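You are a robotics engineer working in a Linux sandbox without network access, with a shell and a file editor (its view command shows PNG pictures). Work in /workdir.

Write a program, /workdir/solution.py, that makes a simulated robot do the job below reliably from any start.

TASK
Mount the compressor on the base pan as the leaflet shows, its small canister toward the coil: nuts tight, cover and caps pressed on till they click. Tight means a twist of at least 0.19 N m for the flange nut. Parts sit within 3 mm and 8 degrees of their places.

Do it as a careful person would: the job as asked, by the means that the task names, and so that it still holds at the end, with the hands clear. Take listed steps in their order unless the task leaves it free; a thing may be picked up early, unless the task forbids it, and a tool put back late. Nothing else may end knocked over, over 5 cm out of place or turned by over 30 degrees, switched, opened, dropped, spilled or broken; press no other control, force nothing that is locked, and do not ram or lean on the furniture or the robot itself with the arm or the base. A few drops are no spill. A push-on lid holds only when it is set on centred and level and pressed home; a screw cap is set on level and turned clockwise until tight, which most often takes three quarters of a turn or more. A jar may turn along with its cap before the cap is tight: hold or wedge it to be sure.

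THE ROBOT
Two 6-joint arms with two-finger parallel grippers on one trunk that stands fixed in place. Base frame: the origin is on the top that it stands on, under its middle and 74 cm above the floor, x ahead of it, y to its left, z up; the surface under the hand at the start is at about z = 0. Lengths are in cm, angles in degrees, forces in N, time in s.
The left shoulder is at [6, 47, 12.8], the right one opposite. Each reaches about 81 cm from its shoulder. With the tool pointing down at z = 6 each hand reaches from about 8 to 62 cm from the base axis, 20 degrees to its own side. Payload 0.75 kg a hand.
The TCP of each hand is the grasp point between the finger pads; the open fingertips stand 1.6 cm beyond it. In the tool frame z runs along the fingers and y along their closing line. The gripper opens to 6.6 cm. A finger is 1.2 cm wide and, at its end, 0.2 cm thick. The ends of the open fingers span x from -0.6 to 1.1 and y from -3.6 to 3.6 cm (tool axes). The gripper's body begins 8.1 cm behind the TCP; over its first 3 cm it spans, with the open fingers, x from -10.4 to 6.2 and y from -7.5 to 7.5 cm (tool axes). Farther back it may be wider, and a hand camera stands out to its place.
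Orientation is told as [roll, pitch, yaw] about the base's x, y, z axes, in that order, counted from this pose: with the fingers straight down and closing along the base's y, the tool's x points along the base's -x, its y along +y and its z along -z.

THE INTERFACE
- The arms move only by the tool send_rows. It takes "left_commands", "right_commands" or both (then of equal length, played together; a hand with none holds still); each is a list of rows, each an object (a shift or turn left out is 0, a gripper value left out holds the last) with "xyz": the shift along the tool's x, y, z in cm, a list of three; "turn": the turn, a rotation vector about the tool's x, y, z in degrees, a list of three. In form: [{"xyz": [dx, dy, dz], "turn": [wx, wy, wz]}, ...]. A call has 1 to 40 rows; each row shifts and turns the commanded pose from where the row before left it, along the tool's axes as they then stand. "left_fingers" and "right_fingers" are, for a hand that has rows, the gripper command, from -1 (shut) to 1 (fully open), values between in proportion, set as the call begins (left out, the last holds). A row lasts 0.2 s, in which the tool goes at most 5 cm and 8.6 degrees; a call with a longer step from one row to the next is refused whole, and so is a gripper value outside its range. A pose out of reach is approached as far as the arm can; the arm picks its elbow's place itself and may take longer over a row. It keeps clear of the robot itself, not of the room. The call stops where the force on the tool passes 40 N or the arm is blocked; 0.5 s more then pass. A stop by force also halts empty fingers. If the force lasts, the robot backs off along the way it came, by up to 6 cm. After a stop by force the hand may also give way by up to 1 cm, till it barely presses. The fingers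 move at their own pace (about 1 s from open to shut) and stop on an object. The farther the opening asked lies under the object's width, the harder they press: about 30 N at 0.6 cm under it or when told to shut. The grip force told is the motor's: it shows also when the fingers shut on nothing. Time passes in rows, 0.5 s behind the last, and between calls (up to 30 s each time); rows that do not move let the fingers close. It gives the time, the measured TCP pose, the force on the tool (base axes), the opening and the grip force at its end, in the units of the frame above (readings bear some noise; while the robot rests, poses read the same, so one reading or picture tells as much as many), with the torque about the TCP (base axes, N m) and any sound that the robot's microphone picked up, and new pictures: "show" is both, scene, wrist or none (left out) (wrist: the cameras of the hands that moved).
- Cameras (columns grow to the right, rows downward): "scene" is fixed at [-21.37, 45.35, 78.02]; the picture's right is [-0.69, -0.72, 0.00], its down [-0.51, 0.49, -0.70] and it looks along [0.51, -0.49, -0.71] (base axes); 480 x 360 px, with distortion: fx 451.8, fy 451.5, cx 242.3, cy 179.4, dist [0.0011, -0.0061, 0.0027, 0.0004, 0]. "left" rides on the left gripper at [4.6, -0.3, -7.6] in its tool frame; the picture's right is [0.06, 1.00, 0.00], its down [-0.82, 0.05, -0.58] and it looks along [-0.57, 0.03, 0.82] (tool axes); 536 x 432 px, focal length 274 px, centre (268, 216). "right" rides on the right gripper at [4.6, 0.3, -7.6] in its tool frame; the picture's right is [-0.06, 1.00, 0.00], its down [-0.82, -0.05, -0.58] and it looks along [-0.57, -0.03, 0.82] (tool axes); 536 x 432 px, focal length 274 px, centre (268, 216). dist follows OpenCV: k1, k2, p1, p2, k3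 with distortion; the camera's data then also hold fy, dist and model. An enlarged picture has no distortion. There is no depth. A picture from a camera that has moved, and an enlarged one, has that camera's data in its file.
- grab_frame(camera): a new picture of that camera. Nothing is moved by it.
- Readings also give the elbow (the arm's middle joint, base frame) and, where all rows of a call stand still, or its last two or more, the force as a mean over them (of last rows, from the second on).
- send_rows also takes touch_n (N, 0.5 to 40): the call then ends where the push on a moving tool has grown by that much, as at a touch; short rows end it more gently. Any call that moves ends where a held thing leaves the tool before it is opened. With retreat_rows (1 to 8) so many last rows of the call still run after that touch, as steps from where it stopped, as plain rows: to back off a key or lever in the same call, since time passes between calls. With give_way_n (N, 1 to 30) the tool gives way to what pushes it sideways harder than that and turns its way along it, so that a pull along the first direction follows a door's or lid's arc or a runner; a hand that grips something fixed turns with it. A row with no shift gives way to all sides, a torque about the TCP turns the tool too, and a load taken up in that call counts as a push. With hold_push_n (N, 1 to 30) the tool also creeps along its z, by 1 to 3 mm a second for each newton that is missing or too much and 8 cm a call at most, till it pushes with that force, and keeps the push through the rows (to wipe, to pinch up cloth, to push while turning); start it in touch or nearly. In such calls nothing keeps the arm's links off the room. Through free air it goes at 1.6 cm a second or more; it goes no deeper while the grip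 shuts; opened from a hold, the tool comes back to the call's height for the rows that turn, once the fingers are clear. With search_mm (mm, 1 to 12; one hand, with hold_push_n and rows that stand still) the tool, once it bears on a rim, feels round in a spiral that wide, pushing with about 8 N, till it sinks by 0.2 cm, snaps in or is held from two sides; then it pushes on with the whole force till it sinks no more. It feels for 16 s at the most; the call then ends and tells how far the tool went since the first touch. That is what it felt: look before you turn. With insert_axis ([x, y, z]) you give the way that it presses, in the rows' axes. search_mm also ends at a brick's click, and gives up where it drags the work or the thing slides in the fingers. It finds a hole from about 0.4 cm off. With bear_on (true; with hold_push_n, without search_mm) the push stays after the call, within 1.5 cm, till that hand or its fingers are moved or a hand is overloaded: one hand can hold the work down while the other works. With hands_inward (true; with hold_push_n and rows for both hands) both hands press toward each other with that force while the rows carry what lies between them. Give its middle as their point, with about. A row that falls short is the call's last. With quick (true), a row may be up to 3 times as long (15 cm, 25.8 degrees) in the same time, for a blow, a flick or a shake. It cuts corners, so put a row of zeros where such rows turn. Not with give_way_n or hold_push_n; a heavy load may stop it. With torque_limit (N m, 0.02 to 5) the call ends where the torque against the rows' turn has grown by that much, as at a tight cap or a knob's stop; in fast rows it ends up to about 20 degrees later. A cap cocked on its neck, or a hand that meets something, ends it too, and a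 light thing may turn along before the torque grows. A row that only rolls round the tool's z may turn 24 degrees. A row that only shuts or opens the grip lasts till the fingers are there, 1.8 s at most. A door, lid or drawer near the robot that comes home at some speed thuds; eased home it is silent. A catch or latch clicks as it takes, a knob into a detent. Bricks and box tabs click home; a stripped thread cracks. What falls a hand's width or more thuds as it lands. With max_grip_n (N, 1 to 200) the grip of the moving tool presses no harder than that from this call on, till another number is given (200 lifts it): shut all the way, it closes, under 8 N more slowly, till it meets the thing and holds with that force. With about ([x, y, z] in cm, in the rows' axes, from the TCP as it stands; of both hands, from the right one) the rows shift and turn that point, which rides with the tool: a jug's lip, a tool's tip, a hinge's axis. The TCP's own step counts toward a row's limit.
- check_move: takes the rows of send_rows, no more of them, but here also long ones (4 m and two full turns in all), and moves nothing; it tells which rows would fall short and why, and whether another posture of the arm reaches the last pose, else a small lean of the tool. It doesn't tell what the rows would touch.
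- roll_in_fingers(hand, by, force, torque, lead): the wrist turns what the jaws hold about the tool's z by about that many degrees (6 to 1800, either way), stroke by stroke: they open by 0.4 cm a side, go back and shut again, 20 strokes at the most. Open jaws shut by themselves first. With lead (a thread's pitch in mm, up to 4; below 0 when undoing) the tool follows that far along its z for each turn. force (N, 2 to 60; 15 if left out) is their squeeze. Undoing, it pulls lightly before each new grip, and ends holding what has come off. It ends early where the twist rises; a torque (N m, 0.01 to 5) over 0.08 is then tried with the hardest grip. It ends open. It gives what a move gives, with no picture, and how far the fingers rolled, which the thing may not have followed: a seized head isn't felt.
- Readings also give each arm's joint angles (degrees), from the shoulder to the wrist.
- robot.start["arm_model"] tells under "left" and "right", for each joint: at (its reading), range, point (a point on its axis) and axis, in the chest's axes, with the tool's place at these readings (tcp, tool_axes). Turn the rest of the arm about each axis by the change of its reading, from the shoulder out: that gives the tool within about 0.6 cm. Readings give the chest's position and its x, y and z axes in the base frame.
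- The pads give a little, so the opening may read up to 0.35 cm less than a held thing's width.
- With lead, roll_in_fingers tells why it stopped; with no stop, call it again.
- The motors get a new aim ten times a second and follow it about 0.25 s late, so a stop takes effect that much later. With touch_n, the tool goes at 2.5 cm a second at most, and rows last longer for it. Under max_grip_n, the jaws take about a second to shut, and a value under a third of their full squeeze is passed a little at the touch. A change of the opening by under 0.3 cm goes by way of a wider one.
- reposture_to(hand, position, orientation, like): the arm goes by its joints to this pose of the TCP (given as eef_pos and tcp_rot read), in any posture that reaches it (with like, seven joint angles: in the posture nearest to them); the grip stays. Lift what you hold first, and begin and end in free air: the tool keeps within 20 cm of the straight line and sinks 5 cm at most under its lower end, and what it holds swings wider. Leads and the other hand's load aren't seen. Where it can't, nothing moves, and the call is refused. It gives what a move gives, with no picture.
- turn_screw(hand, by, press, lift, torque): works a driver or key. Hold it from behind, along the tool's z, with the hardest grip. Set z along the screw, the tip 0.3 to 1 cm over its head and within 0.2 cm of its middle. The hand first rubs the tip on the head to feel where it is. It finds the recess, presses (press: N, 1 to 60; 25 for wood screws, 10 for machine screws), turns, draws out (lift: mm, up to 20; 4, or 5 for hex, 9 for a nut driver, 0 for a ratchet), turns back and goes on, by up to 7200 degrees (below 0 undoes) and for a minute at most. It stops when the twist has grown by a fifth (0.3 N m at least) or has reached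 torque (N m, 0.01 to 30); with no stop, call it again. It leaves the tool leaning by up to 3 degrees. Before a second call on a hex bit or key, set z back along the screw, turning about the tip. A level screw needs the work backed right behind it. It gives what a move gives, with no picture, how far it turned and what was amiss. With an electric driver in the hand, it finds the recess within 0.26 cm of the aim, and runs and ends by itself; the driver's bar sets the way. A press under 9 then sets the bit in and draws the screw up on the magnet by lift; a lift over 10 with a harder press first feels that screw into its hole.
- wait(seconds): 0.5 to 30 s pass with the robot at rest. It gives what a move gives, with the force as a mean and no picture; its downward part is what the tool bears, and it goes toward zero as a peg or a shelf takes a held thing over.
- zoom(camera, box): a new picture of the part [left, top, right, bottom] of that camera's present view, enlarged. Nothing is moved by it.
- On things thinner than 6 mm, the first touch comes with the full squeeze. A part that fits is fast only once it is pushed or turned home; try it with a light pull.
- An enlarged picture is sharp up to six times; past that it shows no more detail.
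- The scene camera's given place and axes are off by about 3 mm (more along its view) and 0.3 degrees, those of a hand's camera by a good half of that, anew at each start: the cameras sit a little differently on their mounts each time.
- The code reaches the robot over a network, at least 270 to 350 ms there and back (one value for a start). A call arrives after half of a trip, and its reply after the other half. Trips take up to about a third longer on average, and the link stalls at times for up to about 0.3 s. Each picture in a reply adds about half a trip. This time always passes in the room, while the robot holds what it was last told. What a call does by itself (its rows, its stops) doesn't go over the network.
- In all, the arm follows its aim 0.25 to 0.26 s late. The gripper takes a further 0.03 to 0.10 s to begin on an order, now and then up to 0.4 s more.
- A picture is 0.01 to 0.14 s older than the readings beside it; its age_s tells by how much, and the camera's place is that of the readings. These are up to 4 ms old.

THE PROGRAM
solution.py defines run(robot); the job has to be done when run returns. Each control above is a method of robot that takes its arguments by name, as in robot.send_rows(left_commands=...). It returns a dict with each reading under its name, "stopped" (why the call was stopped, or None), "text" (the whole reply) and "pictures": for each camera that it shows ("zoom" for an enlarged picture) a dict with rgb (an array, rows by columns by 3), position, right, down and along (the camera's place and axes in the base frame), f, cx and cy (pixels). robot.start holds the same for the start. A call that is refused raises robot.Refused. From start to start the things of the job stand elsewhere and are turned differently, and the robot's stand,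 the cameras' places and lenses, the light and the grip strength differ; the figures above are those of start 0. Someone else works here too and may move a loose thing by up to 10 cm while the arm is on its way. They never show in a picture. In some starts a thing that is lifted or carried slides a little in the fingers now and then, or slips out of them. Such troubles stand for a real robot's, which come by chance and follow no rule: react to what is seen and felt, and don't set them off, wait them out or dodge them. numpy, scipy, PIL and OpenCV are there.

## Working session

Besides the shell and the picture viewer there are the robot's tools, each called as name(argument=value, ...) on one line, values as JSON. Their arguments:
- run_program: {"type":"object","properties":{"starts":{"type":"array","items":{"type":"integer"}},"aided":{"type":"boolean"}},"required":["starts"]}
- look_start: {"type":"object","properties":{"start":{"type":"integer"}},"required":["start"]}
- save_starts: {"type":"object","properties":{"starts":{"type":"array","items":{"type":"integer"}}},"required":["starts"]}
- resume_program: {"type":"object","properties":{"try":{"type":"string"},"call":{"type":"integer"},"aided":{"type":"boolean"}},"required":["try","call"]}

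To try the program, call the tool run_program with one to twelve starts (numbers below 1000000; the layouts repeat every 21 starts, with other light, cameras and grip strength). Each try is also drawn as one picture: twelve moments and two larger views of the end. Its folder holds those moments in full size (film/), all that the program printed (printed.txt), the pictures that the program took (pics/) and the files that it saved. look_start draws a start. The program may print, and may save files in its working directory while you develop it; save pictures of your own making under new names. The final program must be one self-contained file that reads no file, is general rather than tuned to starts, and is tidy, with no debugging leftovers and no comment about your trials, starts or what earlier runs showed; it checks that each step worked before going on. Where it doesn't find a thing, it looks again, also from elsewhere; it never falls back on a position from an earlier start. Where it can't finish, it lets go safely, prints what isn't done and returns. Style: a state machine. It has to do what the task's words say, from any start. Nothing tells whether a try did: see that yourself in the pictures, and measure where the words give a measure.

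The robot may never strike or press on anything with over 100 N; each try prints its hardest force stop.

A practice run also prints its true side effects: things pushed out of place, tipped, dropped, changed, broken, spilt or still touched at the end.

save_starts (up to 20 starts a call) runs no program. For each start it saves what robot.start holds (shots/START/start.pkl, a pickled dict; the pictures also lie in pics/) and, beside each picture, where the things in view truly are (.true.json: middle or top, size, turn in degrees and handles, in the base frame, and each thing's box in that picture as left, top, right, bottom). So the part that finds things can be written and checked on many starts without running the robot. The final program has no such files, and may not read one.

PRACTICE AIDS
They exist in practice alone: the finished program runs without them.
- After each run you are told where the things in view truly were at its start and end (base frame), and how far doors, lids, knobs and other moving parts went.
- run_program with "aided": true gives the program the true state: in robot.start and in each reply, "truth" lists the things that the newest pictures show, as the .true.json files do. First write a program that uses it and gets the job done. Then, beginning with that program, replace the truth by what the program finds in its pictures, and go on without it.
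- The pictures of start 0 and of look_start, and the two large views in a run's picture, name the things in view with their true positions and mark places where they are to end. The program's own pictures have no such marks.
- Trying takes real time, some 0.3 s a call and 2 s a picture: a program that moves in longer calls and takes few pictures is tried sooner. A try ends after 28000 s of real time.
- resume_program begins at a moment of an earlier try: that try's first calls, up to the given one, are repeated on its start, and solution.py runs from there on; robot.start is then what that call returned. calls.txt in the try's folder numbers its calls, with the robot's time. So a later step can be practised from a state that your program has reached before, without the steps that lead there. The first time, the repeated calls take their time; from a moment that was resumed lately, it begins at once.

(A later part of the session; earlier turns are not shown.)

```bash
cd /workdir && wc -l src/*.py tools/* exp/* 2>/dev/null; cat src/a_geometry.py src/c_models.py
```

```text
   167 src/a_geometry.py
   225 src/b_fit.py
   140 src/c_models.py
   223 src/d_arm.py
    80 src/e_estimate.py
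   273 src/f_scene.py
   192 src/g_plan.py
   195 src/h_job.py
     8 tools/build.py
    62 tools/cal0.py
     9 tools/ck.py
    30 tools/dev.py
    34 tools/dims.py
     9 tools/ed.py
    10 tools/fits.py
     3 tools/lg
    14 tools/mont.py
     2 tools/mv
    35 tools/tri.py
    88 tools/z_dev.py
    22 exp/e1.py
    15 exp/e10.py
    22 exp/e11.py
    21 exp/e12.py
    25 exp/e2.py
    26 exp/e3.py
    32 exp/e4.py
    17 exp/e5.py
    16 exp/e6.py
    23 exp/e7.py
    15 exp/e8.py
    23 exp/e9.py
    73 exp/lib0.py
    14 exp/x1.py
    14 exp/x2.py
    10 exp/x3.py
    13 exp/x4.py
    20 exp/x5.py
  2200 total
"""Mounts a compressor on its base pan with two soft-jointed arms.

Lengths are in cm and angles in degrees, unless a name says otherwise. A pose is a 4 x 4 matrix.
The arms' readings are off by millimetres and degrees, so the program calibrates both arms from
its own pictures and measures each part and each seat from close by before it acts on them.
"""
import copy
import itertools
from dataclasses import dataclass, field

import cv2
import numpy as np
from scipy import ndimage
from scipy.linalg import block_diag
from scipy.spatial import ConvexHull

HANDS = ("left", "right")
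UP = np.array([0.0, 0.0, 1.0])


# ---------------------------------------------------------------- poses

def rotation(vector):
    return cv2.Rodrigues(np.radians(np.asarray(vector, float)))[0]


def rotation_vector(matrix):
    skew = np.array([matrix[2, 1] - matrix[1, 2], matrix[0, 2] - matrix[2, 0], matrix[1, 0] - matrix[0, 1]]) / 2
    sine, cosine = np.linalg.norm(skew), (np.trace(matrix[:3, :3]) - 1) / 2
    if cosine < -0.9:
        return np.degrees(cv2.Rodrigues(np.array(matrix[:3, :3]))[0].ravel())
    return skew * np.degrees(np.arctan2(sine, cosine) / max(sine, 1e-15))


def frame(place=(0, 0, 0), axes=np.eye(3)):
    pose = np.eye(4)
    pose[:3, :3], pose[:3, 3] = axes[:3, :3], place
    return pose


def shift(x=0.0, y=0.0, z=0.0):
    return frame((x, y, z))


def turn(x=0.0, y=0.0, z=0.0):
    return frame(axes=rotation((x, y, z)))


def inverse(pose):
    return frame(-pose[:3, 3] @ pose[:3, :3], pose[:3, :3].T)


def apply(pose, points):
    return np.asarray(points, float) @ pose[:3, :3].T + pose[:3, 3]


def small_pose(step):
    """The pose for a step of three shifts and a rotation vector."""
    return frame(step[:3], rotation(step[3:]))


def step_of(pose):
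    return np.r_[pose[:3, 3], rotation_vector(pose)]


def nudge(pose, step):
    """A pose shifted along, and turned in its place about, the axes that it is given in."""
    return frame(pose[:3, 3] + step[:3], rotation(step[3:]) @ pose[:3, :3])


def gap(start, end):
    """The nudge that leads from one pose to another."""
    return np.r_[end[:3, 3] - start[:3, 3], rotation_vector(end[:3, :3] @ start[:3, :3].T)]


def twice(pose):
    """The matrix that carries a step from a pose's axes into those that the pose is given in."""
    return np.kron(np.eye(2), pose[:3, :3])


def wrap(angle, period=360.0):
    return (angle + period / 2) % period - period / 2


def bearing(vector):
    return np.degrees(np.arctan2(vector[1], vector[0]))


def yaw_of(pose):
    return bearing(pose[:3, 0])


def tilt_of(pose):
    return np.degrees(np.arccos(np.clip(pose[2, 2], -1, 1)))


def upright(place, yaw=0.0):
    return frame(place, rotation((0, 0, yaw)))


def apart(a, b):
    """The distance between two places as seen from above."""
    return float(np.hypot(a[0] - b[0], a[1] - b[1]))


def camera_of(picture):
    left, _, right = np.linalg.svd(np.array([picture["right"], picture["down"], picture["along"]]).T)
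    return frame(picture["position"], left @ right)


def circle(radius, z=0.0, x=0.0, y=0.0, count=20):
    angles = np.arange(count) * 2 * np.pi / count
    return np.c_[x + radius * np.cos(angles), y + radius * np.sin(angles), np.full(count, z)]


def rectangle(x0, x1, y0, y1, z):
    return np.array([[x0, y0, z], [x1, y0, z], [x1, y1, z], [x0, y1, z]], float)


def cylinder(radius, z0, z1, x=0.0, y=0.0, count=16):
    return np.r_[circle(radius, z0, x, y, count), circle(radius, z1, x, y, count)]


def box(x0, x1, y0, y1, z0, z1):
    return np.r_[rectangle(x0, x1, y0, y1, z0), rectangle(x0, x1, y0, y1, z1)]


def swollen(corners, margin):
    return (corners[:, None] + box(*(-margin, margin) * 3)).reshape(-1, 3)


def skin(corners, spacing):
    """Points all over the surface of a convex body."""
    count = int(2 * np.ptp(corners, axis=0).max() / spacing) + 1
    shares = np.array([(i, j, count - i - j) for i in range(count + 1) for j in range(count + 1 - i)]) / count
    points = (shares @ corners[ConvexHull(corners).simplices]).reshape(-1, 3)
    return np.r_[corners, points[np.unique(np.rint(points / spacing), axis=0, return_index=True)[1]]]


class Solid:
    """A convex body, given by its corners."""

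    def __init__(self, corners):
        hull = ConvexHull(corners)
        self.corners, self.planes = hull.points[hull.vertices], np.unique(hull.equations.round(6), axis=0)
        self.middle = self.corners.mean(axis=0)
        self.radius = np.linalg.norm(self.corners - self.middle, axis=1).max()

    def at(self, pose):
        moved, normals = copy.copy(self), self.planes[:, :3] @ pose[:3, :3].T
        moved.corners, moved.middle = apply(pose, self.corners), apply(pose, self.middle)
        moved.planes = np.c_[normals, self.planes[:, 3] - normals @ pose[:3, 3]]
        return moved

    def distance(self, points):
        """A lower bound of each point's distance; it is below zero inside."""
        return (points @ self.planes[:, :3].T + self.planes[:, 3]).max(axis=-1)

    def hides(self, points, eye, margin=-0.02):
        start = points @ self.planes[:, :3].T + self.planes[:, 3] - margin
        slope = (eye - points) @ self.planes[:, :3].T
        crossing = -start / np.where(slope == 0, 1e-12, slope)
        enter = np.where(slope < 0, crossing, 0).max(axis=1)
        leave = np.where(slope >= 0, crossing, 1).min(axis=1)
        return enter < leave


# ---------------------------------------------------------------- the things of the job

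FEET = [apply(turn(z=angle), (5.8, 0, 0)) for angle in (60, 180, 300)]
STUDS = [foot + (-2, 0, 0) for foot in FEET]
PAN_FLOOR, STUD_TOP, FOOT_THICKNESS, PIPE_TOP = 0.3, 3.2, 0.26, 12.8
SHELL_PIPE, CANISTER_PIPE = 1.93, 4.66
FINGERTIP = 1.65
PINCH = np.array([0.25, 0.0, FINGERTIP - 0.45])


def pan_shape():
    shape = Shape(0.25).loop(rectangle(-10, 10, -12, 12, 0)).loop(rectangle(-10, 10, -12, 12, 1.4))
    shape.loop(rectangle(-9.71, 9.71, -11.71, 11.71, 1.4)).solid(box(-10, 10, -12, 12, 0, PAN_FLOOR))
    for wall in ((-10, -9.71, -12, 12), (9.71, 10, -12, 12), (-10, 10, -12, -11.71), (-10, 10, 11.71, 12)):
        shape.solid(box(*wall, 0, 1.4))
    shape.loop(rectangle(7, 9.5, -9.7, 9.7, 7.55)).line((7, -9.7, 0.57), (7, 9.7, 0.57))
    shape.solid(box(7, 9.5, -9.7, 9.7, 0.57, 7.55)).solid(box(7.9, 8.6, -11.2, 11.2, 1, 7))
    for x, y, _ in STUDS:
        shape.barrel(0.395, PAN_FLOOR, 3.0, x, y)
    return shape


def studs_shape(studs):
    shape = Shape(0.05)
    for x, y, _ in studs:
        shape.ring(0.305, STUD_TOP, x, y).ring(0.395, 3.0, x, y).barrel(0.395, PAN_FLOOR, 3.0, x, y)
    return shape


def crown_shape():
    """The compressor's top: its terminal block and both pipes."""
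    shape = Shape(0.1).barrel(2.77, 7.7, 8.87).ring(2.77, 8.87)
    shape.loop(rectangle(-1.71, 0.5, -2.05, 2.05, 9.77)).solid(box(-1.71, 0.5, -2.05, 2.05, 8.9, 9.77))
    shape.ring(0.97, 10.09, -0.6, 0.9).ring(0.69, 10.0, -0.6, -1.15).solid(cylinder(0.4, 10.3, 10.9, -0.6, -1.15, 6))
    for x, radius in ((SHELL_PIPE, 0.39), (CANISTER_PIPE, 0.485)):
        shape.ring(radius - 0.15, PIPE_TOP, x).barrel(radius, 9.4, PIPE_TOP - 0.15, x)
    return shape


def compressor_shape():
    shape = crown_shape().ring(2.83, FOOT_THICKNESS).barrel(2.71, 0.5, 7.4).barrel(1.36, 4, 8.3, CANISTER_PIPE)
    for x, y, _ in FEET:
        leg = turn(z=bearing((x, y)))
        shape.ring(0.5, FOOT_THICKNESS, x, y).ring(1.28, FOOT_THICKNESS, x, y)
        shape.solid(cylinder(1.28, 0, FOOT_THICKNESS, x, y)).solid(apply(leg, box(0, 4.95, -0.85, 0.85, 0, FOOT_THICKNESS + 0.05)))
        for side in (-0.9, 0.9):
            shape.line(*apply(leg, [(2.9, side, FOOT_THICKNESS), (4.7, side, FOOT_THICKNESS)]))
    return shape


def rack_shape():
    shape = Shape(0.2).loop(rectangle(-1.8, 1.8, -7.5, 7.5, 0.8)).solid(box(-1.8, 1.8, -7.5, 7.5, 0, 0.8))
    for y in (-5, 0, 5):
        shape.ring(0.35, 1.45, 0, y).solid(cylinder(0.35, 0.8, 1.45, 0, y))
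    for y in (-7.5, 7.5) * 3:  # the short ends weigh as much as the long sides
        shape.line((-1.8, y, 0.8), (1.8, y, 0.8))
    return shape


def drum_shape(radius, top_radius, foot, shoulder, height):
    shape = Shape(0.05).ring(radius, foot, side=1).barrel(radius, foot, shoulder)
    return shape.ring(radius, shoulder, side=-1).ring(top_radius, height, side=1)


def nut_shape():
    shape = Shape(0.05).ring(0.874, 0.15).loop(circle(0.74, 0.94, count=6)).ring(0.45, 1.0)
    return shape.solid(cylinder(0.74, 0, 0.94, count=6)).solid(cylinder(0.874, 0, 0.15))


def cover_shape():
    bottom, top = rectangle(-1.48, 1.48, -2.42, 2.42, 0), rectangle(-1.48, 1.48, -2.42, 2.42, 2.34)
    shape = Shape(0.1).loop(bottom).loop(top).solid(np.r_[bottom, top])
    for start, end in zip(bottom, top):
        shape.line(start, end)
    return shape


def fingers_shape(width):
    shape = Shape(0.05)
    for side in (-1, 1):
        def place(x, y, z):
            return x, side * (width / 2 + 0.02 + y), z

        shape.line(place(-0.226, 0, FINGERTIP), place(0.729, 0, FINGERTIP))
        shape.line(place(-0.226, 0, FINGERTIP), place(-1.274, 0.269, -1.5))
        shape.line(place(0.729, 0.33, FINGERTIP), place(1.285, 1.4, -1))
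    return shape


def finger_corners(width):
    """The corners of the convex pieces of both fingers, in the tool's frame."""
    tip, knuckle = rectangle(-0.25, 0.76, 0, 0.36, FINGERTIP), rectangle(-1.85, 1.8, 0.3, 2.3, -3)
    root, slide = rectangle(-2.9, 2.7, 0.55, 2.7, -4.7), rectangle(-2.9, 2.7, 0.55, 2.7, -7)
    return [piece * (1, side, 1) + (0, side * width / 2, 0)
            for piece in (np.r_[tip, knuckle], np.r_[knuckle, root, slide]) for side in (-1, 1)]


@dataclass(eq=False)
class Kind:
    """A kind of part. Its frame has its origin under its middle."""
    name: str
    shape: Shape
    colour: str
    width: float
    height: float
    hold: float
    period: float = 0.0
    load: float = 0.0


GROMMET = Kind("grommet", drum_shape(1.187, 1.12, 0.1, 1.52, 1.6).ring(0.51, 1.6), "dark", 2.37, 1.6, 0.5)
NUT = Kind("flange nut", nut_shape(), "brass", 1.3, 1.0, 0.32, 60)
PROTECTOR = Kind("overload protector", drum_shape(0.734, 0.66, 0.02, 1.27, 1.4), "pale", 1.47, 1.4, 0.58)
BLUE_CAP = Kind("blue cap", drum_shape(0.81, 0.71, 0, 1.39, 1.49), "blue", 1.62, 1.5, 0.5)
RED_CAP = Kind("red cap", drum_shape(0.71, 0.61, 0, 1.39, 1.49), "red", 1.42, 1.5, 0.5)
COVER = Kind("terminal cover", cover_shape(), "pale", 4.85, 2.4, 1.0, 180)
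COMPRESSOR = Kind("compressor", compressor_shape(), "dark", 5.45, PIPE_TOP, 6.3, 360, 4.0)
PAN = Kind("base pan", pan_shape(), "pale", 24, 7.8, 0, 360)
RACK = Kind("nut rack", rack_shape(), "pale", 15, 1.45, 0, 180)


@dataclass(eq=False)
class Seat:
    """Where a part belongs, in its host's frame. It first meets the host at the mouth's height above that."""
    kind: Kind
    host: Kind
    pose: np.ndarray
    mouth: float = 0.0
    landmark: Shape = None


SEATS = [*(Seat(GROMMET, PAN, frame(stud + PAN_FLOOR * UP), 2.9, studs_shape([stud])) for stud in STUDS),
         Seat(COMPRESSOR, PAN, shift(-2, 0, 1.9), 1.3, studs_shape(STUDS)),
         *(Seat(NUT, PAN, frame(stud + 2.16 * UP), 1.04, studs_shape([stud])) for stud in STUDS),
         Seat(PROTECTOR, COMPRESSOR, shift(-0.6, 0.9, 9.77), 0.32, crown_shape()),
         Seat(COVER, COMPRESSOR, shift(-0.6, 0, 8.87), 0.9, crown_shape()),
         Seat(BLUE_CAP, COMPRESSOR, shift(CANISTER_PIPE, 0, 11.5), 1.3, crown_shape()),
         Seat(RED_CAP, COMPRESSOR, shift(SHELL_PIPE, 0, 11.5), 1.3, crown_shape())]
```

```bash
cd /workdir && cat src/d_arm.py src/h_job.py
```

```text
# ---------------------------------------------------------------- the arms

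SHOULDERS = {"left": np.array([6.0, 47.0, 12.76]), "right": np.array([6.0, -47.0, 12.76])}
LINKS = ((0, 0, 0), (0, 0, 0), (6, 0, 30), (0, 0, 30), (0, 0, 0), (0, 0, 0))
JOINT_AXES = (2, 1, 1, 2, 1, 2)
HAND_LENGTH = 19.94
STIFFNESS = np.radians([43, 265, 227, 78, 37, 10.4])  # N m for each degree that a joint's command leads
JOINT_RANGE = np.array([[-170, -100, 26, -120, 12, -171], [170, 68, 172, 120, 124, 171]])
# What may be amiss with an arm: its joints' zeros, its stand, its hand, its sag and its sag under a load.
ERROR_SPREAD = np.r_[1.2, 0.6, 0.6, 3.5, 2.5, 3.5, 0.7, 0.7, 0.4, 0.15, 0.15, 0.01,
                     0.06, 0.06, 0.1, 0.2, 0.2, 0.01, 0.2, 0.2, 0.3, 0.08, 0.08, 0.13]


def joint_frames(joints):
    """The frames of the six joints and of the tool, counted from the shoulder."""
    frames = [np.eye(4)]
    for link, axis, angle in zip(LINKS, JOINT_AXES, joints):
        frames.append(frames[-1] @ frame(link, rotation(np.eye(3)[axis] * angle)))
    return frames[1:] + [frames[-1] @ shift(z=HAND_LENGTH)]


def joints_at(tool):
    """The joint angles for a tool pose counted from the shoulder; beyond reach the arm points to it."""
    wrist = tool[:3, 3] - HAND_LENGTH * tool[:3, 2]
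    upper, lower, crank = np.linalg.norm(LINKS[2]), LINKS[3][2], np.arctan2(LINKS[2][0], LINKS[2][2])
    bend = np.arccos(np.clip((wrist @ wrist - upper ** 2 - lower ** 2) / (2 * upper * lower), -1, 0.985))
    stoop = np.arctan2(np.hypot(*wrist[:2]), wrist[2]) - np.arctan2(lower * np.sin(bend), upper + lower * np.cos(bend))
    hand = (rotation((0, 0, bearing(wrist))) @ rotation((0, np.degrees(stoop + bend), 0))).T @ tool[:3, :3]
    return np.degrees([np.arctan2(wrist[1], wrist[0]), stoop - crank, bend + crank, np.arctan2(hand[1, 2], hand[0, 2]),
                       np.arccos(np.clip(hand[2, 2], -1, 1)), np.arctan2(hand[2, 1], -hand[2, 0])])


def sag_at(joints, load):
    """How far each joint hangs beyond its command under the arm's weight and a load."""
    frames = joint_frames(joints)
    levers = np.diff([frames[index][:3, 3] @ frames[0][:3, 0] for index in (1, 2, 3, 6)]) / 30
    sag = np.zeros(6)
    sag[[1, 2, 4]] = np.array([[0.85, 0.71, 0.33], [0, 0.47, 0.07], [0, 0, 0.57]]) @ levers
    sag[[1, 2, 4]] += 0.3 * load * np.cumsum(levers[::-1])[::-1] / STIFFNESS[[1, 2, 4]]
    return sag


def play_at(joints, load):
    """How far each joint's command must lead before friction lets the joint move."""
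    return np.array([0.29, 0.055 + 0.57 * sag_at(joints, load)[1], 0.57, 0.12, 0.14, 0.3])


def rows_through(poses):
    """Rows that lead from the first pose through the others, in the figures that the robot keeps."""
    rows, reached = [], poses[0]
    for pose in poses[1:]:
        step = step_of(inverse(reached) @ pose)
        rows.append({"xyz": step[:3].round(2).tolist(), "turn": step[3:].round(1).tolist()})
        reached = reached @ small_pose(rows[-1]["xyz"] + rows[-1]["turn"])
    return rows


def poses_along(start, end, pace):
    """The tool's poses after each row of an even move of the joints."""
    for count in itertools.count(1):
        poses = [joint_frames(joints)[-1] for joints in np.linspace(start, end, count + 1)]
        steps = np.array([step_of(inverse(before) @ after) for before, after in zip(poses, poses[1:])])
        if (np.linalg.norm(steps.reshape(-1, 2, 3), axis=2) < (pace, 8.2)).all():
            return poses[1:]


class Arm:
    """One arm: its readings, its errors as far as they are known, and the slack that friction leaves."""

    def __init__(self, robot, hand):
        self.robot, self.hand, self.shoulder = robot, hand, SHOULDERS[hand]
        self.errors = np.zeros(len(ERROR_SPREAD))
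        self.lead = self.slack = self.bias = np.zeros(6)
        self.load, self.held = 0.0, None
        self.read(robot.start)
        self.read_mount()

    def read(self, reply):
        roll, pitch, yaw = reply[f"{self.hand}_tcp_rot"]
        place = np.array(reply[f"{self.hand}_eef_pos"]) - self.shoulder
        self.joints = joints_at(nudge(upright(place, yaw) @ turn(y=pitch) @ turn(x=roll) @ turn(y=180), self.bias))
        self.width, self.reply = reply[f"{self.hand}_gripper_width"], reply

    def read_mount(self):
        """Takes the camera's place on the hand, as the robot tells it, from the last reply."""
        picture = self.reply["pictures"][self.hand]
        self.lens = picture["f"], np.array([picture["cx"], picture["cy"]]), np.array(picture["rgb"].shape[1::-1])
        self.told_mount = inverse(frame(self.shoulder) @ joint_frames(self.joints)[-1]) @ camera_of(picture)
        self.mount = self.told_mount

    def held_solids(self):
        return self.held.kind.shape.solids if self.held else []

    def picture(self, window=None):
        """A picture taken at rest. From here on the readings are made to agree with the place that it gives."""
        self.read(self.robot.wait(seconds=0.5))
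        if window is None:
            picture = self.robot.grab_frame(camera=self.hand)["pictures"][self.hand]
        else:
            picture = self.robot.zoom(camera=self.hand, box=window)["pictures"]["zoom"]
        tool = frame(-self.shoulder) @ camera_of(picture) @ inverse(self.told_mount)
        self.bias, self.joints = self.bias + gap(joint_frames(self.joints)[-1], tool), joints_at(tool)
        return picture

    @staticmethod
    def bending(joints, load):
        """How far each joint gives way for a unit of each of the six errors of sag."""
        levers = np.sin(np.radians(np.cumsum(joints[[1, 2, 4]]) + (11, 0, 0)))
        own, borne = np.cumsum((levers * (1, 0.5, 0.15))[::-1])[::-1], np.cumsum(levers[::-1])[::-1] * load
        bending = np.zeros((6, 6))
        bending[[1, 2, 4]] = np.c_[np.diag(own), np.diag(borne)]
        return bending

    def true_frames(self, joints, load):
        stand = frame(self.shoulder) @ small_pose(self.errors[6:12])
        frames = joint_frames(joints + self.errors[:6] + self.bending(joints, load) @ self.errors[18:])
        return [stand @ pose for pose in frames[:-1] + [frames[-1] @ small_pose(self.errors[12:18])]]

    def slopes(self, joints, load, point):
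        """How each error nudges a frame at a point that rides with the hand."""
        frames = self.true_frames(joints, load)

        def about(pose):
            axes = pose[:3, :3]
            return np.block([[axes, np.radians(np.cross(axes.T, point - pose[:3, 3]).T)], [np.zeros((3, 3)), axes]])

        by_joint = np.array([about(pose)[:, 3 + axis] for pose, axis in zip(frames, JOINT_AXES)]).T
        return np.c_[by_joint, about(frame(self.shoulder)), about(frames[-1]), by_joint @ self.bending(joints, load)]

    @property
    def tool(self):
        return self.true_frames(self.joints, self.load)[-1]

    def joints_for(self, tool):
        """The readings at which the tool truly has a pose."""
        stand = frame(self.shoulder) @ small_pose(self.errors[6:12])
        joints = joints_at(inverse(stand) @ tool @ inverse(small_pose(self.errors[12:18]))) - self.errors[:6]
        return joints - self.bending(joints, self.load) @ self.errors[18:]

    def line(self, start, end):
        """The joint angles along a straight line."""
        step = step_of(inverse(start) @ end)
        count = 1 + int(max(np.linalg.norm(step[:3]) / 1.5, np.linalg.norm(step[3:]) / 7))
        return [self.joints_for(start @ small_pose(step * share)) for share in np.linspace(0, 1, count + 1)[1:]]

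    @property
    def play(self):
        return play_at(self.joints, self.load)

    @property
    def command(self):
        """The joint angles that the motors are taken to aim at."""
        return self.joints - sag_at(self.joints, self.load) + self.slack

    def send(self, poses, slack=None, **options):
        """Leads the command through poses; tells whether all rows ran. The slack is that foreseen for their end."""
        rows = rows_through([joint_frames(self.command)[-1]] + poses)
        for first in range(0, len(rows), 40):
            self.read(self.robot.send_rows(**{f"{self.hand}_commands": rows[first:first + 40]}, **options))
            if self.reply["stopped"] or "out of reach" in self.reply["text"]:
                self.lead = self.slack = np.zeros(6)
                return False
        ahead = joints_at(poses[-1]) + sag_at(self.joints, self.load) - self.joints
        self.lead, self.slack = self.lead - self.slack + ahead, np.clip(ahead, -self.play, self.play)
        if slack is not None:
            self.slack = np.where(np.abs(slack) > 0.9 * self.play, slack, self.slack)
        return True

    def follow(self, path, pace=3.0, **options):
        """Goes through joint angles at up to so many cm a row."""
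        poses, command, slack, play = [], self.command, self.slack, play_at(path[-1], self.load)
        for before, after in zip([self.joints] + path, path):
            slack = np.clip(slack + after - before, -play, play)
            start, command = command, after - sag_at(after, self.load) + slack
            poses += poses_along(start, command, pace)
        return self.send(poses, slack, **options)

    def glide(self, way, **options):
        """Shifts the tool without turning it, with the further shift that takes up the joints' play."""
        start, command = joint_frames(self.joints)[-1][:3, 3], joint_frames(self.command)[-1]
        poses, joints, play = [], self.joints, self.play
        for goal in np.linspace(start, start + way, 2 + int(np.linalg.norm(way) / 0.35))[1:]:
            for _ in range(20):
                aim = joints_at(command) + sag_at(joints, self.load)
                reached = np.clip(joints, aim - play, aim + play)
                command = frame(0.6 * (goal - joint_frames(reached)[-1][:3, 3])) @ command
            poses, joints = poses + [command], reached
        return self.send(poses, aim - joints, **options)

    def lower(self, point, place, step=0.25, leeway=0.0):
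        """Steers a point of the tool's frame down to a place; gives how far above it the point is held up."""
        self.lead, way, lag = self.slack, place - apply(self.tool, point), 0.0
        while way[2] < -0.05 and lag < 0.2 + step / 2:
            aside = np.hypot(*way[:2]) + 1e-9
            gain = 0 if lag > 0.12 else np.interp(aside - leeway, (0, 0.1, 0.4), (0, 0.045, 0.3)) / aside
            down, height = np.clip(-way[2], min(step, 0.15), step), -way[2]
            moved = self.glide(way * (gain, gain, 0) - down * UP)
            way = place - apply(self.tool, point)
            lag = max(0, lag + 0.7 * down - height - way[2]) if moved else np.inf
        return -way[2]

    def bring(self, point, place):
        return self.glide(place - apply(self.tool, point))

    def open(self, width, **options):
        options[f"{self.hand}_fingers"] = float(np.clip(width / 3.3 - 1, -1, 1))
        self.send([joint_frames(self.command)[-1]] * 2, **options)

    def set_lead(self, lead, rows=3):
        commands = self.command + np.linspace(0, lead - self.lead, rows + 1)[1:]
        done = self.send([joint_frames(command)[-1] for command in commands])
        self.slack = np.clip(self.lead, -self.play, self.play)
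        return done

    def push(self, point, force):
        """Strains the joints just so that a point of the tool's frame pushes with a force."""
        torques = np.degrees(force @ self.slopes(self.joints, self.load, apply(self.tool, point))[:3, :6]) / 100
        return self.set_lead(torques / STIFFNESS + np.tanh(torques / 0.5) * self.play)

    def relax(self):
        return self.set_lead(np.zeros(6))


# ---------------------------------------------------------------- the job

OUTLOOKS = ((30, 42, 10, 0), (33, 40, 170, 15), (22, 20, -70, 5), (16, 10, -15, 15), (38, 14, -150, 25))
HIGH, LOW = 16.0, 5.5
ORIGIN = np.zeros(3)


class Setback(Exception):
    """A step did not work out."""


class Job:
    """The state machine. Each state is a method that returns the next one."""

    def __init__(self, robot):
        self.arms = [Arm(robot, hand) for hand in HANDS]
        self.scene = Scene(robot, self.arms)
        self.arm, self.part, self.goal, self.plan, self.yaw = self.arms[0], None, None, None, 0.0

    def run(self):
        state = self.survey
        while state:
            state = self.step(state)

    def step(self, state):
        try:
            return state()
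        except Setback as setback:
            print(f"{state.__name__}: {setback}")
            return None

    # ------------------------------------------------------------ moves that several states share

    def travel(self, arm, goal, lowest=0.0):
        path = Room(self.scene.solids(), arm.width, arm.held).route(arm, goal, lowest)
        if path is None:
            raise Setback("there is no free way")
        if not arm.follow(path):
            raise Setback("the arm was stopped on its way")

    def travel_to(self, tool, lowest=0.0):
        near = apart(tool[:3, 3], self.arm.tool[:3, 3]) < 5
        self.travel(self.arm, np.clip(self.arm.joints_for(tool), *JOINT_RANGE), 0.0 if near else lowest)

    def use(self, arm):
        if arm is not self.arm:
            self.travel(self.arm, home_of(self.arm), HIGH)
        self.arm = arm

    def rise(self, height):
        tool = self.arm.tool
        self.arm.follow([np.clip(self.arm.joints_for(shift(z=lift) @ tool), *JOINT_RANGE) for lift in np.arange(0.25, height + 0.1, 0.25)])

    @property
    def planner(self):
        return Planner(self.scene, self.arms, self.part)

    @property
    def target(self):
        return self.scene.where(self.plan.seat) @ turn(z=self.yaw)

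    # ------------------------------------------------------------ states

    def survey(self):
        scene, views = self.scene, []
        for arm in self.arms:
            arm.follow([arm.joints - (0, 8, 0, 0, 0, 0), home_of(arm)])
            arm.open(6.6, show="wrist")
            arm.read_mount()
            scene.find_fingers(arm)
        for arm in self.arms:
            for place in OUTLOOKS:
                arm.follow([outlook(arm, *place)])
                views.append(scene.view(arm))
            arm.follow([home_of(arm)])
        for view in sorted(views, key=lambda view: -np.sum(colours_of(view)["blue"] & (view.clear > 0)))[:6]:
            scene.find(view, scene.the(PAN)) if scene.the(PAN) else scene.find_pan(view)
        views = scene.sort_out(views)
        scene.find_fixtures(views)
        scene.find_parts(views)
        return self.choose

    def choose(self):
        taken = [part.seat for part in self.scene.parts]
        seats = [seat for seat in SEATS if seat not in taken]
        if not seats:
            return self.finish
        self.goal = seats[0]
        self.plan = cheapest([Planner(self.scene, self.arms, part).plan(self.goal) for part in self.scene.loose(self.goal.kind)])
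        if self.plan.part is None:
            raise Setback("no plan")
        self.part = self.plan.part
        return self.approach

    def approach(self):
        self.use(self.plan.arm)
        arm, part = self.arm, self.part
        arm.open(6.6)
        hover = shift(z=HOVER) @ part.pose @ inverse(self.plan.grip)
        self.travel_to(hover, HIGH)
        if not self.scene.look(arm, part):
            raise Setback("part not seen")
        self.plan = self.planner.plan(self.goal)
        change = gap(hover, shift(z=HOVER) @ part.pose @ inverse(self.plan.grip))
        return self.grasp if self.plan.arm is arm and np.linalg.norm(change / np.repeat([2, 12], 3)) < 1 else self.approach

    def grasp(self):
        arm, part, grip = self.arm, self.part, self.plan.grip
        above = min(part.kind.height - part.kind.hold, 2.6) + 0.7
        arm.open(opening_for(part.kind))
        self.travel_to(shift(z=above + 0.5) @ part.pose @ inverse(grip))
        if not self.scene.look(arm, part):
            raise Setback("part not seen")
        pinch = apply(part.pose @ inverse(grip), PINCH)
        arm.bring(PINCH, pinch + (above + 0.4) * UP)
        if arm.lower(PINCH, pinch, 0.45) > 0.25 or apart(apply(arm.tool, PINCH), pinch) > 0.25:
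            raise Setback("the fingers did not get round the part")
        arm.open(0)
        part.grip, arm.held = inverse(arm.tool) @ part.pose, part
        part.grip[1, 3] = 0
        if not -0.45 < arm.width - part.kind.width < 0.3 or not self.scene.find_held(arm):
            raise Setback("the fingers missed the part")
        return self.carry

    def carry(self):
        arm, part, seat = self.arm, self.part, self.plan.seat
        arm.load = part.kind.load
        self.rise(2.5)
        if not self.scene.find_held(arm):
            raise Setback("the part slipped")
        self.yaw = self.planner.placing(arm, part.grip, seat)[1]
        tool = shift(z=seat.mouth + 1.5) @ self.target @ inverse(part.grip)
        self.travel_to(self.planner.viewpoint(arm, seat, tool) if seat.host else tool, LOW + part.kind.hold)
        return self.align

    def align(self):
        arm, part, seat = self.arm, self.part, self.plan.seat
        for _ in range(4):
            if not self.scene.find_held(arm):
                raise Setback("the part slipped")
            if seat.host and not self.scene.look(arm, self.scene.the(seat.host), seat.landmark):
                raise Setback("seat not seen")
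            pose = arm.tool @ part.grip
            miss = gap(pose, self.target)[3:]
            if np.linalg.norm(miss / (1.5, 1.5, 0.5 if part.kind is COMPRESSOR else 1.5)) < 1:
                break
            arm.follow(arm.line(arm.tool, frame(pose[:3, 3], self.target) @ inverse(part.grip)))
        return self.insert

    def insert(self):
        arm, part = self.arm, self.part
        point, place, mouth = part.grip[:3, 3], self.target[:3, 3], self.plan.seat.mouth
        for _ in range(5):
            arm.bring(point, place + (mouth + 1.2) * UP)
            arm.lower(point, place + (mouth + 0.3) * UP, 0.25)
            if arm.lower(point, place + max(0, mouth - 0.5) * UP, 0.2) < 0.2:
                break
            arm.relax()
        else:
            return None
        short = arm.lower(point, place - 0.1 * UP, 0.3, 0.05)
        print("short", round(short, 2))
        if short > 0.4:
            return None
        if part.kind is NUT and self.plan.seat.host:
            return self.tighten
        return self.release

    def tighten(self):
        return None

    def release(self):
        arm, part, seat = self.arm, self.part, self.plan.seat
        arm.relax()
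        self.scene.find_held(arm)
        pose = arm.tool @ part.grip
        arm.open(opening_for(part.kind))
        part.mark, part.grip, arm.held, arm.load = Mark(pose, (0.2, 0.2, 0.2, 1.5, 1.5, 1.5)), None, None, 0.0
        self.rise(3)
        return self.check

    def check(self):
        part, seat = self.part, self.plan.seat
        if not self.scene.look(self.arm, part):
            raise Setback("part not seen")
        print("off", gap(self.target, part.pose).round(2))
        part.seat = seat if seat.host else None
        return self.choose

    def finish(self):
        self.travel(self.arm, home_of(self.arm), HIGH)


def run(robot):
    Job(robot).run()
```

```bash
cd /workdir && cat src/b_fit.py src/e_estimate.py
```

```text
# ---------------------------------------------------------------- fitting shapes to pictures

class Shape:
    """The edges by which a thing shows in a picture, and the solids that it is made of."""

    def __init__(self, spacing=0.1):
        self.spacing = spacing
        self.points = self.tangents = self.facings = np.zeros((0, 3))
        self.barrels, self.solids = [], []

    def add(self, points, tangents, facings=0.0):
        self.points, self.tangents = np.r_[self.points, points], np.r_[self.tangents, tangents]
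        self.facings = np.r_[self.facings, facings * np.ones_like(points)]
        return self

    def ring(self, radius, z, x=0.0, y=0.0, side=0):
        """A level circle; with a side of 1 or -1 only its near or its far half shows."""
        outward = circle(1.0, count=max(16, int(2 * np.pi * radius / self.spacing)))
        return self.add(radius * outward + (x, y, z), np.cross(UP, outward), side * outward)

    def line(self, start, end):
        start, way = np.array(start, float), np.subtract(end, start)
        length = np.linalg.norm(way)
        count = max(3, int(length / self.spacing))
        return self.add(start + np.outer((np.arange(count) + 1) / (count + 1), way), np.tile(way / length, (count, 1)))

    def loop(self, corners):
        for start, end in zip(corners, np.roll(corners, 1, axis=0)):
            self.line(start, end)
        return self

    def barrel(self, radius, z0, z1, x=0.0, y=0.0):
        """An upright cylinder that shows by its two sides."""
        self.barrels.append((radius, z0, z1, x, y))
        return self.solid(cylinder(radius, z0, z1, x, y))

    def solid(self, corners):
        self.solids.append(Solid(corners))
        return self

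    def edges(self, eye):
        """The points and tangents of the edges that are seen from a place."""
        facing = (self.facings * (eye - self.points)).sum(axis=1) >= 0
        points, tangents = [self.points[facing]], [self.tangents[facing]]
        for radius, z0, z1, x, y in self.barrels:
            heights = np.linspace(z0, z1, max(3, int((z1 - z0) / self.spacing / 2)) + 2)[1:-1]
            distance = apart(eye, (x, y))
            for side in (-1, 1) if distance > radius + 0.12 * abs(eye[2] - z1) else ():
                angle = np.arctan2(eye[1] - y, eye[0] - x) + side * np.arccos(radius / distance)
                points.append([x + radius * np.cos(angle), y + radius * np.sin(angle), 0] + np.outer(heights, UP))
                tangents.append(np.tile(UP, (len(heights), 1)))
        points, tangents = np.concatenate(points), np.concatenate(tangents)
        seen = np.ones(len(points), bool)
        for solid in self.solids:
            seen &= ~solid.hides(points, eye)
        return points[seen], tangents[seen]


@dataclass
class Stance:
    """How an arm stood when its camera took a picture."""
    arm: "Arm"
    joints: np.ndarray
    load: float

    @property
    def camera(self):
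        return self.arm.true_frames(self.joints, self.load)[-1] @ self.arm.mount


class View(Stance):
    """A picture of a hand's camera, with what is known to stand in front of things in it."""

    def __init__(self, picture, arm):
        super().__init__(arm, arm.joints, arm.load)
        self.stance = Stance(arm, self.joints, self.load)
        self.rgb = np.asarray(picture["rgb"], np.float32)
        self.smooth = cv2.GaussianBlur(self.rgb, (0, 0), 0.8)
        self.f, self.centre = picture["f"], np.array([picture["cx"], picture["cy"]]) - 0.5
        self.clear = np.zeros(self.rgb.shape[:2], np.uint8)
        self.clear[2:-2, 2:-2] = 1
        self.blockers = []

    def project(self, points):
        return self.centre + self.f * points[..., :2] / np.maximum(points[..., 2:], 0.3)

    def on_level(self, pixels, z):
        """Where the rays of some pixels come down to a height."""
        flat, camera = (np.asarray(pixels, float) - self.centre) / self.f, self.camera
        rays = np.concatenate([flat, np.ones_like(flat[..., :1])], axis=-1) @ camera[:3, :3].T
        return camera[:3, 3] + rays * (z - camera[2, 3]) / np.minimum(rays[..., 2:], -1e-3)

    def hide(self, corners):
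        """Masks a convex body, given by its corners in the camera's frame."""
        ahead, behind = corners[corners[:, 2] > 0.5], corners[corners[:, 2] <= 0.5][:, None]
        if len(ahead):
            cut = ahead + (behind - ahead) * (0.5 - ahead[:, 2:]) / (behind - ahead)[..., 2:]
            pixels = self.project(np.r_[ahead, cut.reshape(-1, 3)])
            cv2.fillConvexPoly(self.clear, cv2.convexHull(pixels.round().astype(np.int32)), 0)

    @staticmethod
    def at(image, pixels):
        index = np.rint(pixels).astype(int)
        return image[index[..., 1].clip(0, image.shape[0] - 1), index[..., 0].clip(0, image.shape[1] - 1)]

    def trace(self, shape, pose):
        """A shape's edges at a pose in the camera's frame: points, pixels and normals."""
        points, tangents = shape.edges(inverse(pose)[:3, 3])
        points, tangents = apply(pose, points), tangents @ pose[:3, :3].T
        seen = points[:, 2] > 1
        for solid in self.blockers:
            seen &= ~solid.hides(points, np.zeros(3), 0.06)
        pixels = self.project(points[seen])
        along = self.project(points[seen] + 0.01 * tangents[seen]) - pixels
        return points[seen], pixels, along[:, ::-1] * (1, -1) / (np.linalg.norm(along, axis=1, keepdims=True) + 1e-12)

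    def edge_maps(self, cell):
        """How much each pixel looks like an edge, for each of twelve directions."""
        blur = max(0.8, cell / 2)
        image = cv2.GaussianBlur(self.rgb, (0, 0), blur)
        gx, gy = (cv2.Sobel(image, cv2.CV_32F, *axis) * (blur + 0.5) / 8 for axis in ((1, 0), (0, 1)))
        xx, xy, yy = ((a * b).sum(axis=2) for a, b in ((gx, gx), (gx, gy), (gy, gy)))
        maps = []
        for angle in np.arange(12) * np.pi / 12:
            c, s = np.float32(np.cos(angle)), np.float32(np.sin(angle))
            share = (c * c * xx + 2 * c * s * xy + s * s * yy) / (xx + yy + 1e-3)
            maps.append(np.where(self.clear, share ** 4 * (xx + yy) / (xx + yy + 60), np.float32(0.25)))
        return np.array(maps)

    def variants(self, shape, pose, steps, cell):
        """Those of some nudges of a pose that differ in more than their place in the picture."""
        marks = shape.points[::1 + len(shape.points) // 20]
        ray, poses, looks = apply(pose, marks).mean(axis=0), [], np.full((1, len(marks), 2), np.inf)
        for step in steps:
            variant = nudge(pose, step)
            middle = apply(variant, marks).mean(axis=0)
            variant = frame(ray * (middle @ ray) / (ray @ ray) - middle) @ variant
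            look = self.project(apply(variant, marks))
            if np.square(looks - look).mean(axis=(1, 2)).min() > cell ** 2:
                poses, looks = poses + [variant], np.r_[looks, [look]]
        return poses

    def search(self, shape, guesses, covariance, keep):
        """Slides variants of each guess across the picture; gives the best matches, each with its guess."""
        steps = np.random.default_rng(0).multivariate_normal(np.zeros(6), 1.5 * covariance, 20 + 400 // len(guesses))
        steps[0] = 0
        scatter = self.project(np.array([apply(nudge(guesses[0], step), shape.points.mean(axis=0)) for step in steps]))
        span = np.clip(2.5 * scatter.std(axis=0).max(), 3, 150)
        cell = max(1.0, span / 18)
        ticks = np.arange(-np.ceil(span / cell), np.ceil(span / cell) + 1) * cell
        offsets = np.stack(np.meshgrid(ticks, ticks), axis=-1).reshape(-1, 2)
        maps, found = self.edge_maps(cell), []
        for guess in guesses:
            for pose in self.variants(shape, guess, steps, cell):
                points, pixels, normals = self.trace(shape, pose)
                if len(points) < 8:
                    continue
                some = slice(None, None, 1 + len(points) // 150)
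                layer = np.rint(np.arctan2(normals[some, 1], normals[some, 0]) * 12 / np.pi).astype(int) % 12
                index = np.rint(pixels[some] + offsets[:, None]).astype(int)
                scores = maps[layer, index[..., 1].clip(0, maps.shape[1] - 1), index[..., 0].clip(0, maps.shape[2] - 1)]
                scores = scores.mean(axis=1) - 0.03 * (offsets ** 2).sum(axis=1) / span ** 2
                found.append((scores.max(), shift(*offsets[scores.argmax()] * points[:, 2].mean() / self.f) @ pose, guess))
        return [match[1:] for match in sorted(found, key=lambda match: -match[0])[:keep]]

    def nearest_edges(self, pixels, normals, reach):
        """How far along its normal each pixel lies from an edge, and how clear that edge is."""
        steps = np.arange(-reach - 2, reach + 3)
        along = normals[:, ::-1] * (1, -1)
        profile = 0
        for side in (-1.5, 0, 1.5):
            grid = (pixels + side * along)[:, None] + steps[:, None] * normals[:, None]
            profile = profile + cv2.remap(self.smooth, grid.astype(np.float32), None, cv2.INTER_LINEAR,
                                          borderMode=cv2.BORDER_REPLICATE) / 3
        slope = np.linalg.norm(profile[:, 2:] - profile[:, :-2], axis=2) / 2
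        before, here, after = slope[:, :-2], slope[:, 1:-1], slope[:, 2:]
        merit = (here >= before) * (here > after) * np.sqrt(here) * np.exp(-(steps[2:-2] / reach) ** 2)
        best = np.arange(len(pixels)), merit.argmax(axis=1)
        bend = np.minimum(before[best] - 2 * here[best] + after[best], -1e-6)
        offsets = steps[2:-2][best[1]] + np.clip((before[best] - after[best]) / (2 * bend), -0.5, 0.5)
        return offsets, (merit[best] > 0) * here[best] ** 2 / (here[best] ** 2 + 9)

    def refine(self, shape, pose, guess, covariance):
        """Draws a pose onto the picture's edges, while its covariance holds it to the guess."""
        firmness = np.linalg.inv(covariance)
        scale = self.f / max(apply(pose, shape.points.mean(axis=0))[2], 3)
        noise = max(0.5, 0.009 * scale)
        for width in (10, 7, 5, 4, 3, 3, 3):
            points, pixels, normals = self.trace(shape, pose)
            shown = self.at(self.clear, pixels) > 0
            if shown.sum() < 8:
                return Fit(self.stance, pose, guess)
            points, pixels, normals = points[shown], pixels[shown], normals[shown]
            offsets, clarity = self.nearest_edges(pixels, normals, int(np.ceil(width * noise)))
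            pull = np.c_[normals, -(normals * points[:, :2]).sum(axis=1) / points[:, 2]] * self.f / points[:, 2:]
            slopes = np.c_[pull, np.radians(np.cross(points - pose[:3, 3], pull))]
            worth = min(1.0, 30 / len(points), shape.spacing * scale / 3) / noise ** 2
            strain, step = firmness @ gap(pose, guess), np.zeros(6)
            for _ in range(5):
                weights = worth * clarity / (1 + ((offsets - slopes @ step) / (0.35 * width * noise)) ** 2) ** 2
                normal, right = slopes.T @ (weights[:, None] * slopes), slopes.T @ (weights * offsets)
                step = np.linalg.solve(normal + firmness, right + strain)
            pose = nudge(pose, step)
        quality = np.mean(clarity * (np.abs(offsets - slopes @ step) < 2 * noise))
        whole = len(shape.edges(inverse(pose)[:3, 3])[0])
        return Fit(self.stance, pose, guess, quality, len(points) / max(whole, len(points)), normal, right - normal @ step)

    def fit(self, shape, guesses, covariance, keep=4):
        """The best fit of a shape near any of some poses in the camera's frame."""
        fits = [self.refine(shape, pose, guess, covariance) for pose, guess in self.search(shape, guesses, covariance, keep)]
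        return max(fits, key=lambda fit: fit.quality * np.sqrt(fit.shown), default=Fit(self.stance, guesses[0], guesses[0]))


@dataclass
class Fit:
    """A shape's pose in a camera's frame, with the normal equations that the edges give for it."""
    stance: Stance
    pose: np.ndarray
    guess: np.ndarray
    quality: float = 0.0
    shown: float = 0.0
    normal: np.ndarray = None
    right: np.ndarray = None


# ---------------------------------------------------------------- calibration

@dataclass(eq=False)
class Mark:
    """A thing for as long as it stays in one place. Its spread tells how far it may be from where it was expected."""
    pose: np.ndarray
    spread: tuple
    latest: Fit = None

    def __post_init__(self):
        self.expected = self.pose

    @property
    def seen(self):
        """The pose as the latest picture gives it, which is the most exact one near that picture's posture."""
        return self.pose if self.latest is None else self.latest.stance.camera @ self.latest.pose


class Calibration:
    """Finds the arms' errors and the marks' poses together, from all the fits so far."""

    def __init__(self, arms):
        self.arms, self.sightings, self.slots, self.size = arms, [], {}, 0
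        for arm in arms:
            self.enter(arm, len(ERROR_SPREAD))
        self.solve()

    def enter(self, unknown, count):
        self.slots[unknown] = np.arange(self.size, self.size + count)
        self.size += count

    @staticmethod
    def wobble(pose):
        """The covariance of what the arms' errors leave unexplained of a pose in a camera's frame."""
        return np.diag(np.repeat([0.035 + 0.0015 * np.linalg.norm(pose[:3, 3]), 0.15], 3) ** 2)

    @staticmethod
    def slopes(stance, mark):
        return twice(stance.camera).T @ np.c_[-stance.arm.slopes(stance.joints, stance.load, mark.pose[:3, 3]), np.eye(6)]

    def predict(self, view, mark):
        """A mark's pose in a view's camera, and its covariance."""
        if mark in self.slots:
            index = np.r_[self.slots[view.arm], self.slots[mark]]
            known = self.covariance[np.ix_(index, index)]
        else:
            index = self.slots[view.arm]
            known = block_diag(self.covariance[np.ix_(index, index)], np.diag(np.square(mark.spread)))
        pose, slopes = inverse(view.camera) @ mark.pose, self.slopes(view, mark)
        return pose, slopes @ known @ slopes.T + self.wobble(pose)

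    def add(self, mark, fit):
        if mark not in self.slots:
            self.enter(mark, 6)
        covariance = np.linalg.inv(fit.normal + np.diag(np.repeat([0.1, 1e-3], 3)))
        weight = np.linalg.inv(covariance + self.wobble(fit.pose))
        self.sightings.append((mark, fit, covariance @ fit.right, weight))
        mark.latest = fit
        self.solve()

    def solve(self):
        marks = [unknown for unknown in self.slots if unknown not in self.arms]
        for doubt in (0, 0.1, 0.1):
            firmness = np.concatenate([ERROR_SPREAD] * len(self.arms) + [mark.spread for mark in marks]) ** -2.0
            strain = [-arm.errors for arm in self.arms] + [gap(mark.pose, mark.expected) for mark in marks]
            normal, right = np.diag(firmness), firmness * np.concatenate(strain)
            for mark, fit, offset, weight in self.sightings:
                miss = gap(inverse(fit.stance.camera) @ mark.pose, fit.pose) + offset
                slopes, index = self.slopes(fit.stance, mark), np.r_[self.slots[fit.stance.arm], self.slots[mark]]
                weight = weight / (1 + doubt * miss @ weight @ miss)
                normal[np.ix_(index, index)] += slopes.T @ weight @ slopes
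                right[index] += slopes.T @ weight @ miss
            self.covariance = np.linalg.inv(normal)
            step = self.covariance @ right
            for arm in self.arms:
                arm.errors = arm.errors + step[self.slots[arm]]
            for mark in marks:
                mark.pose = nudge(mark.pose, step[self.slots[mark]])
```

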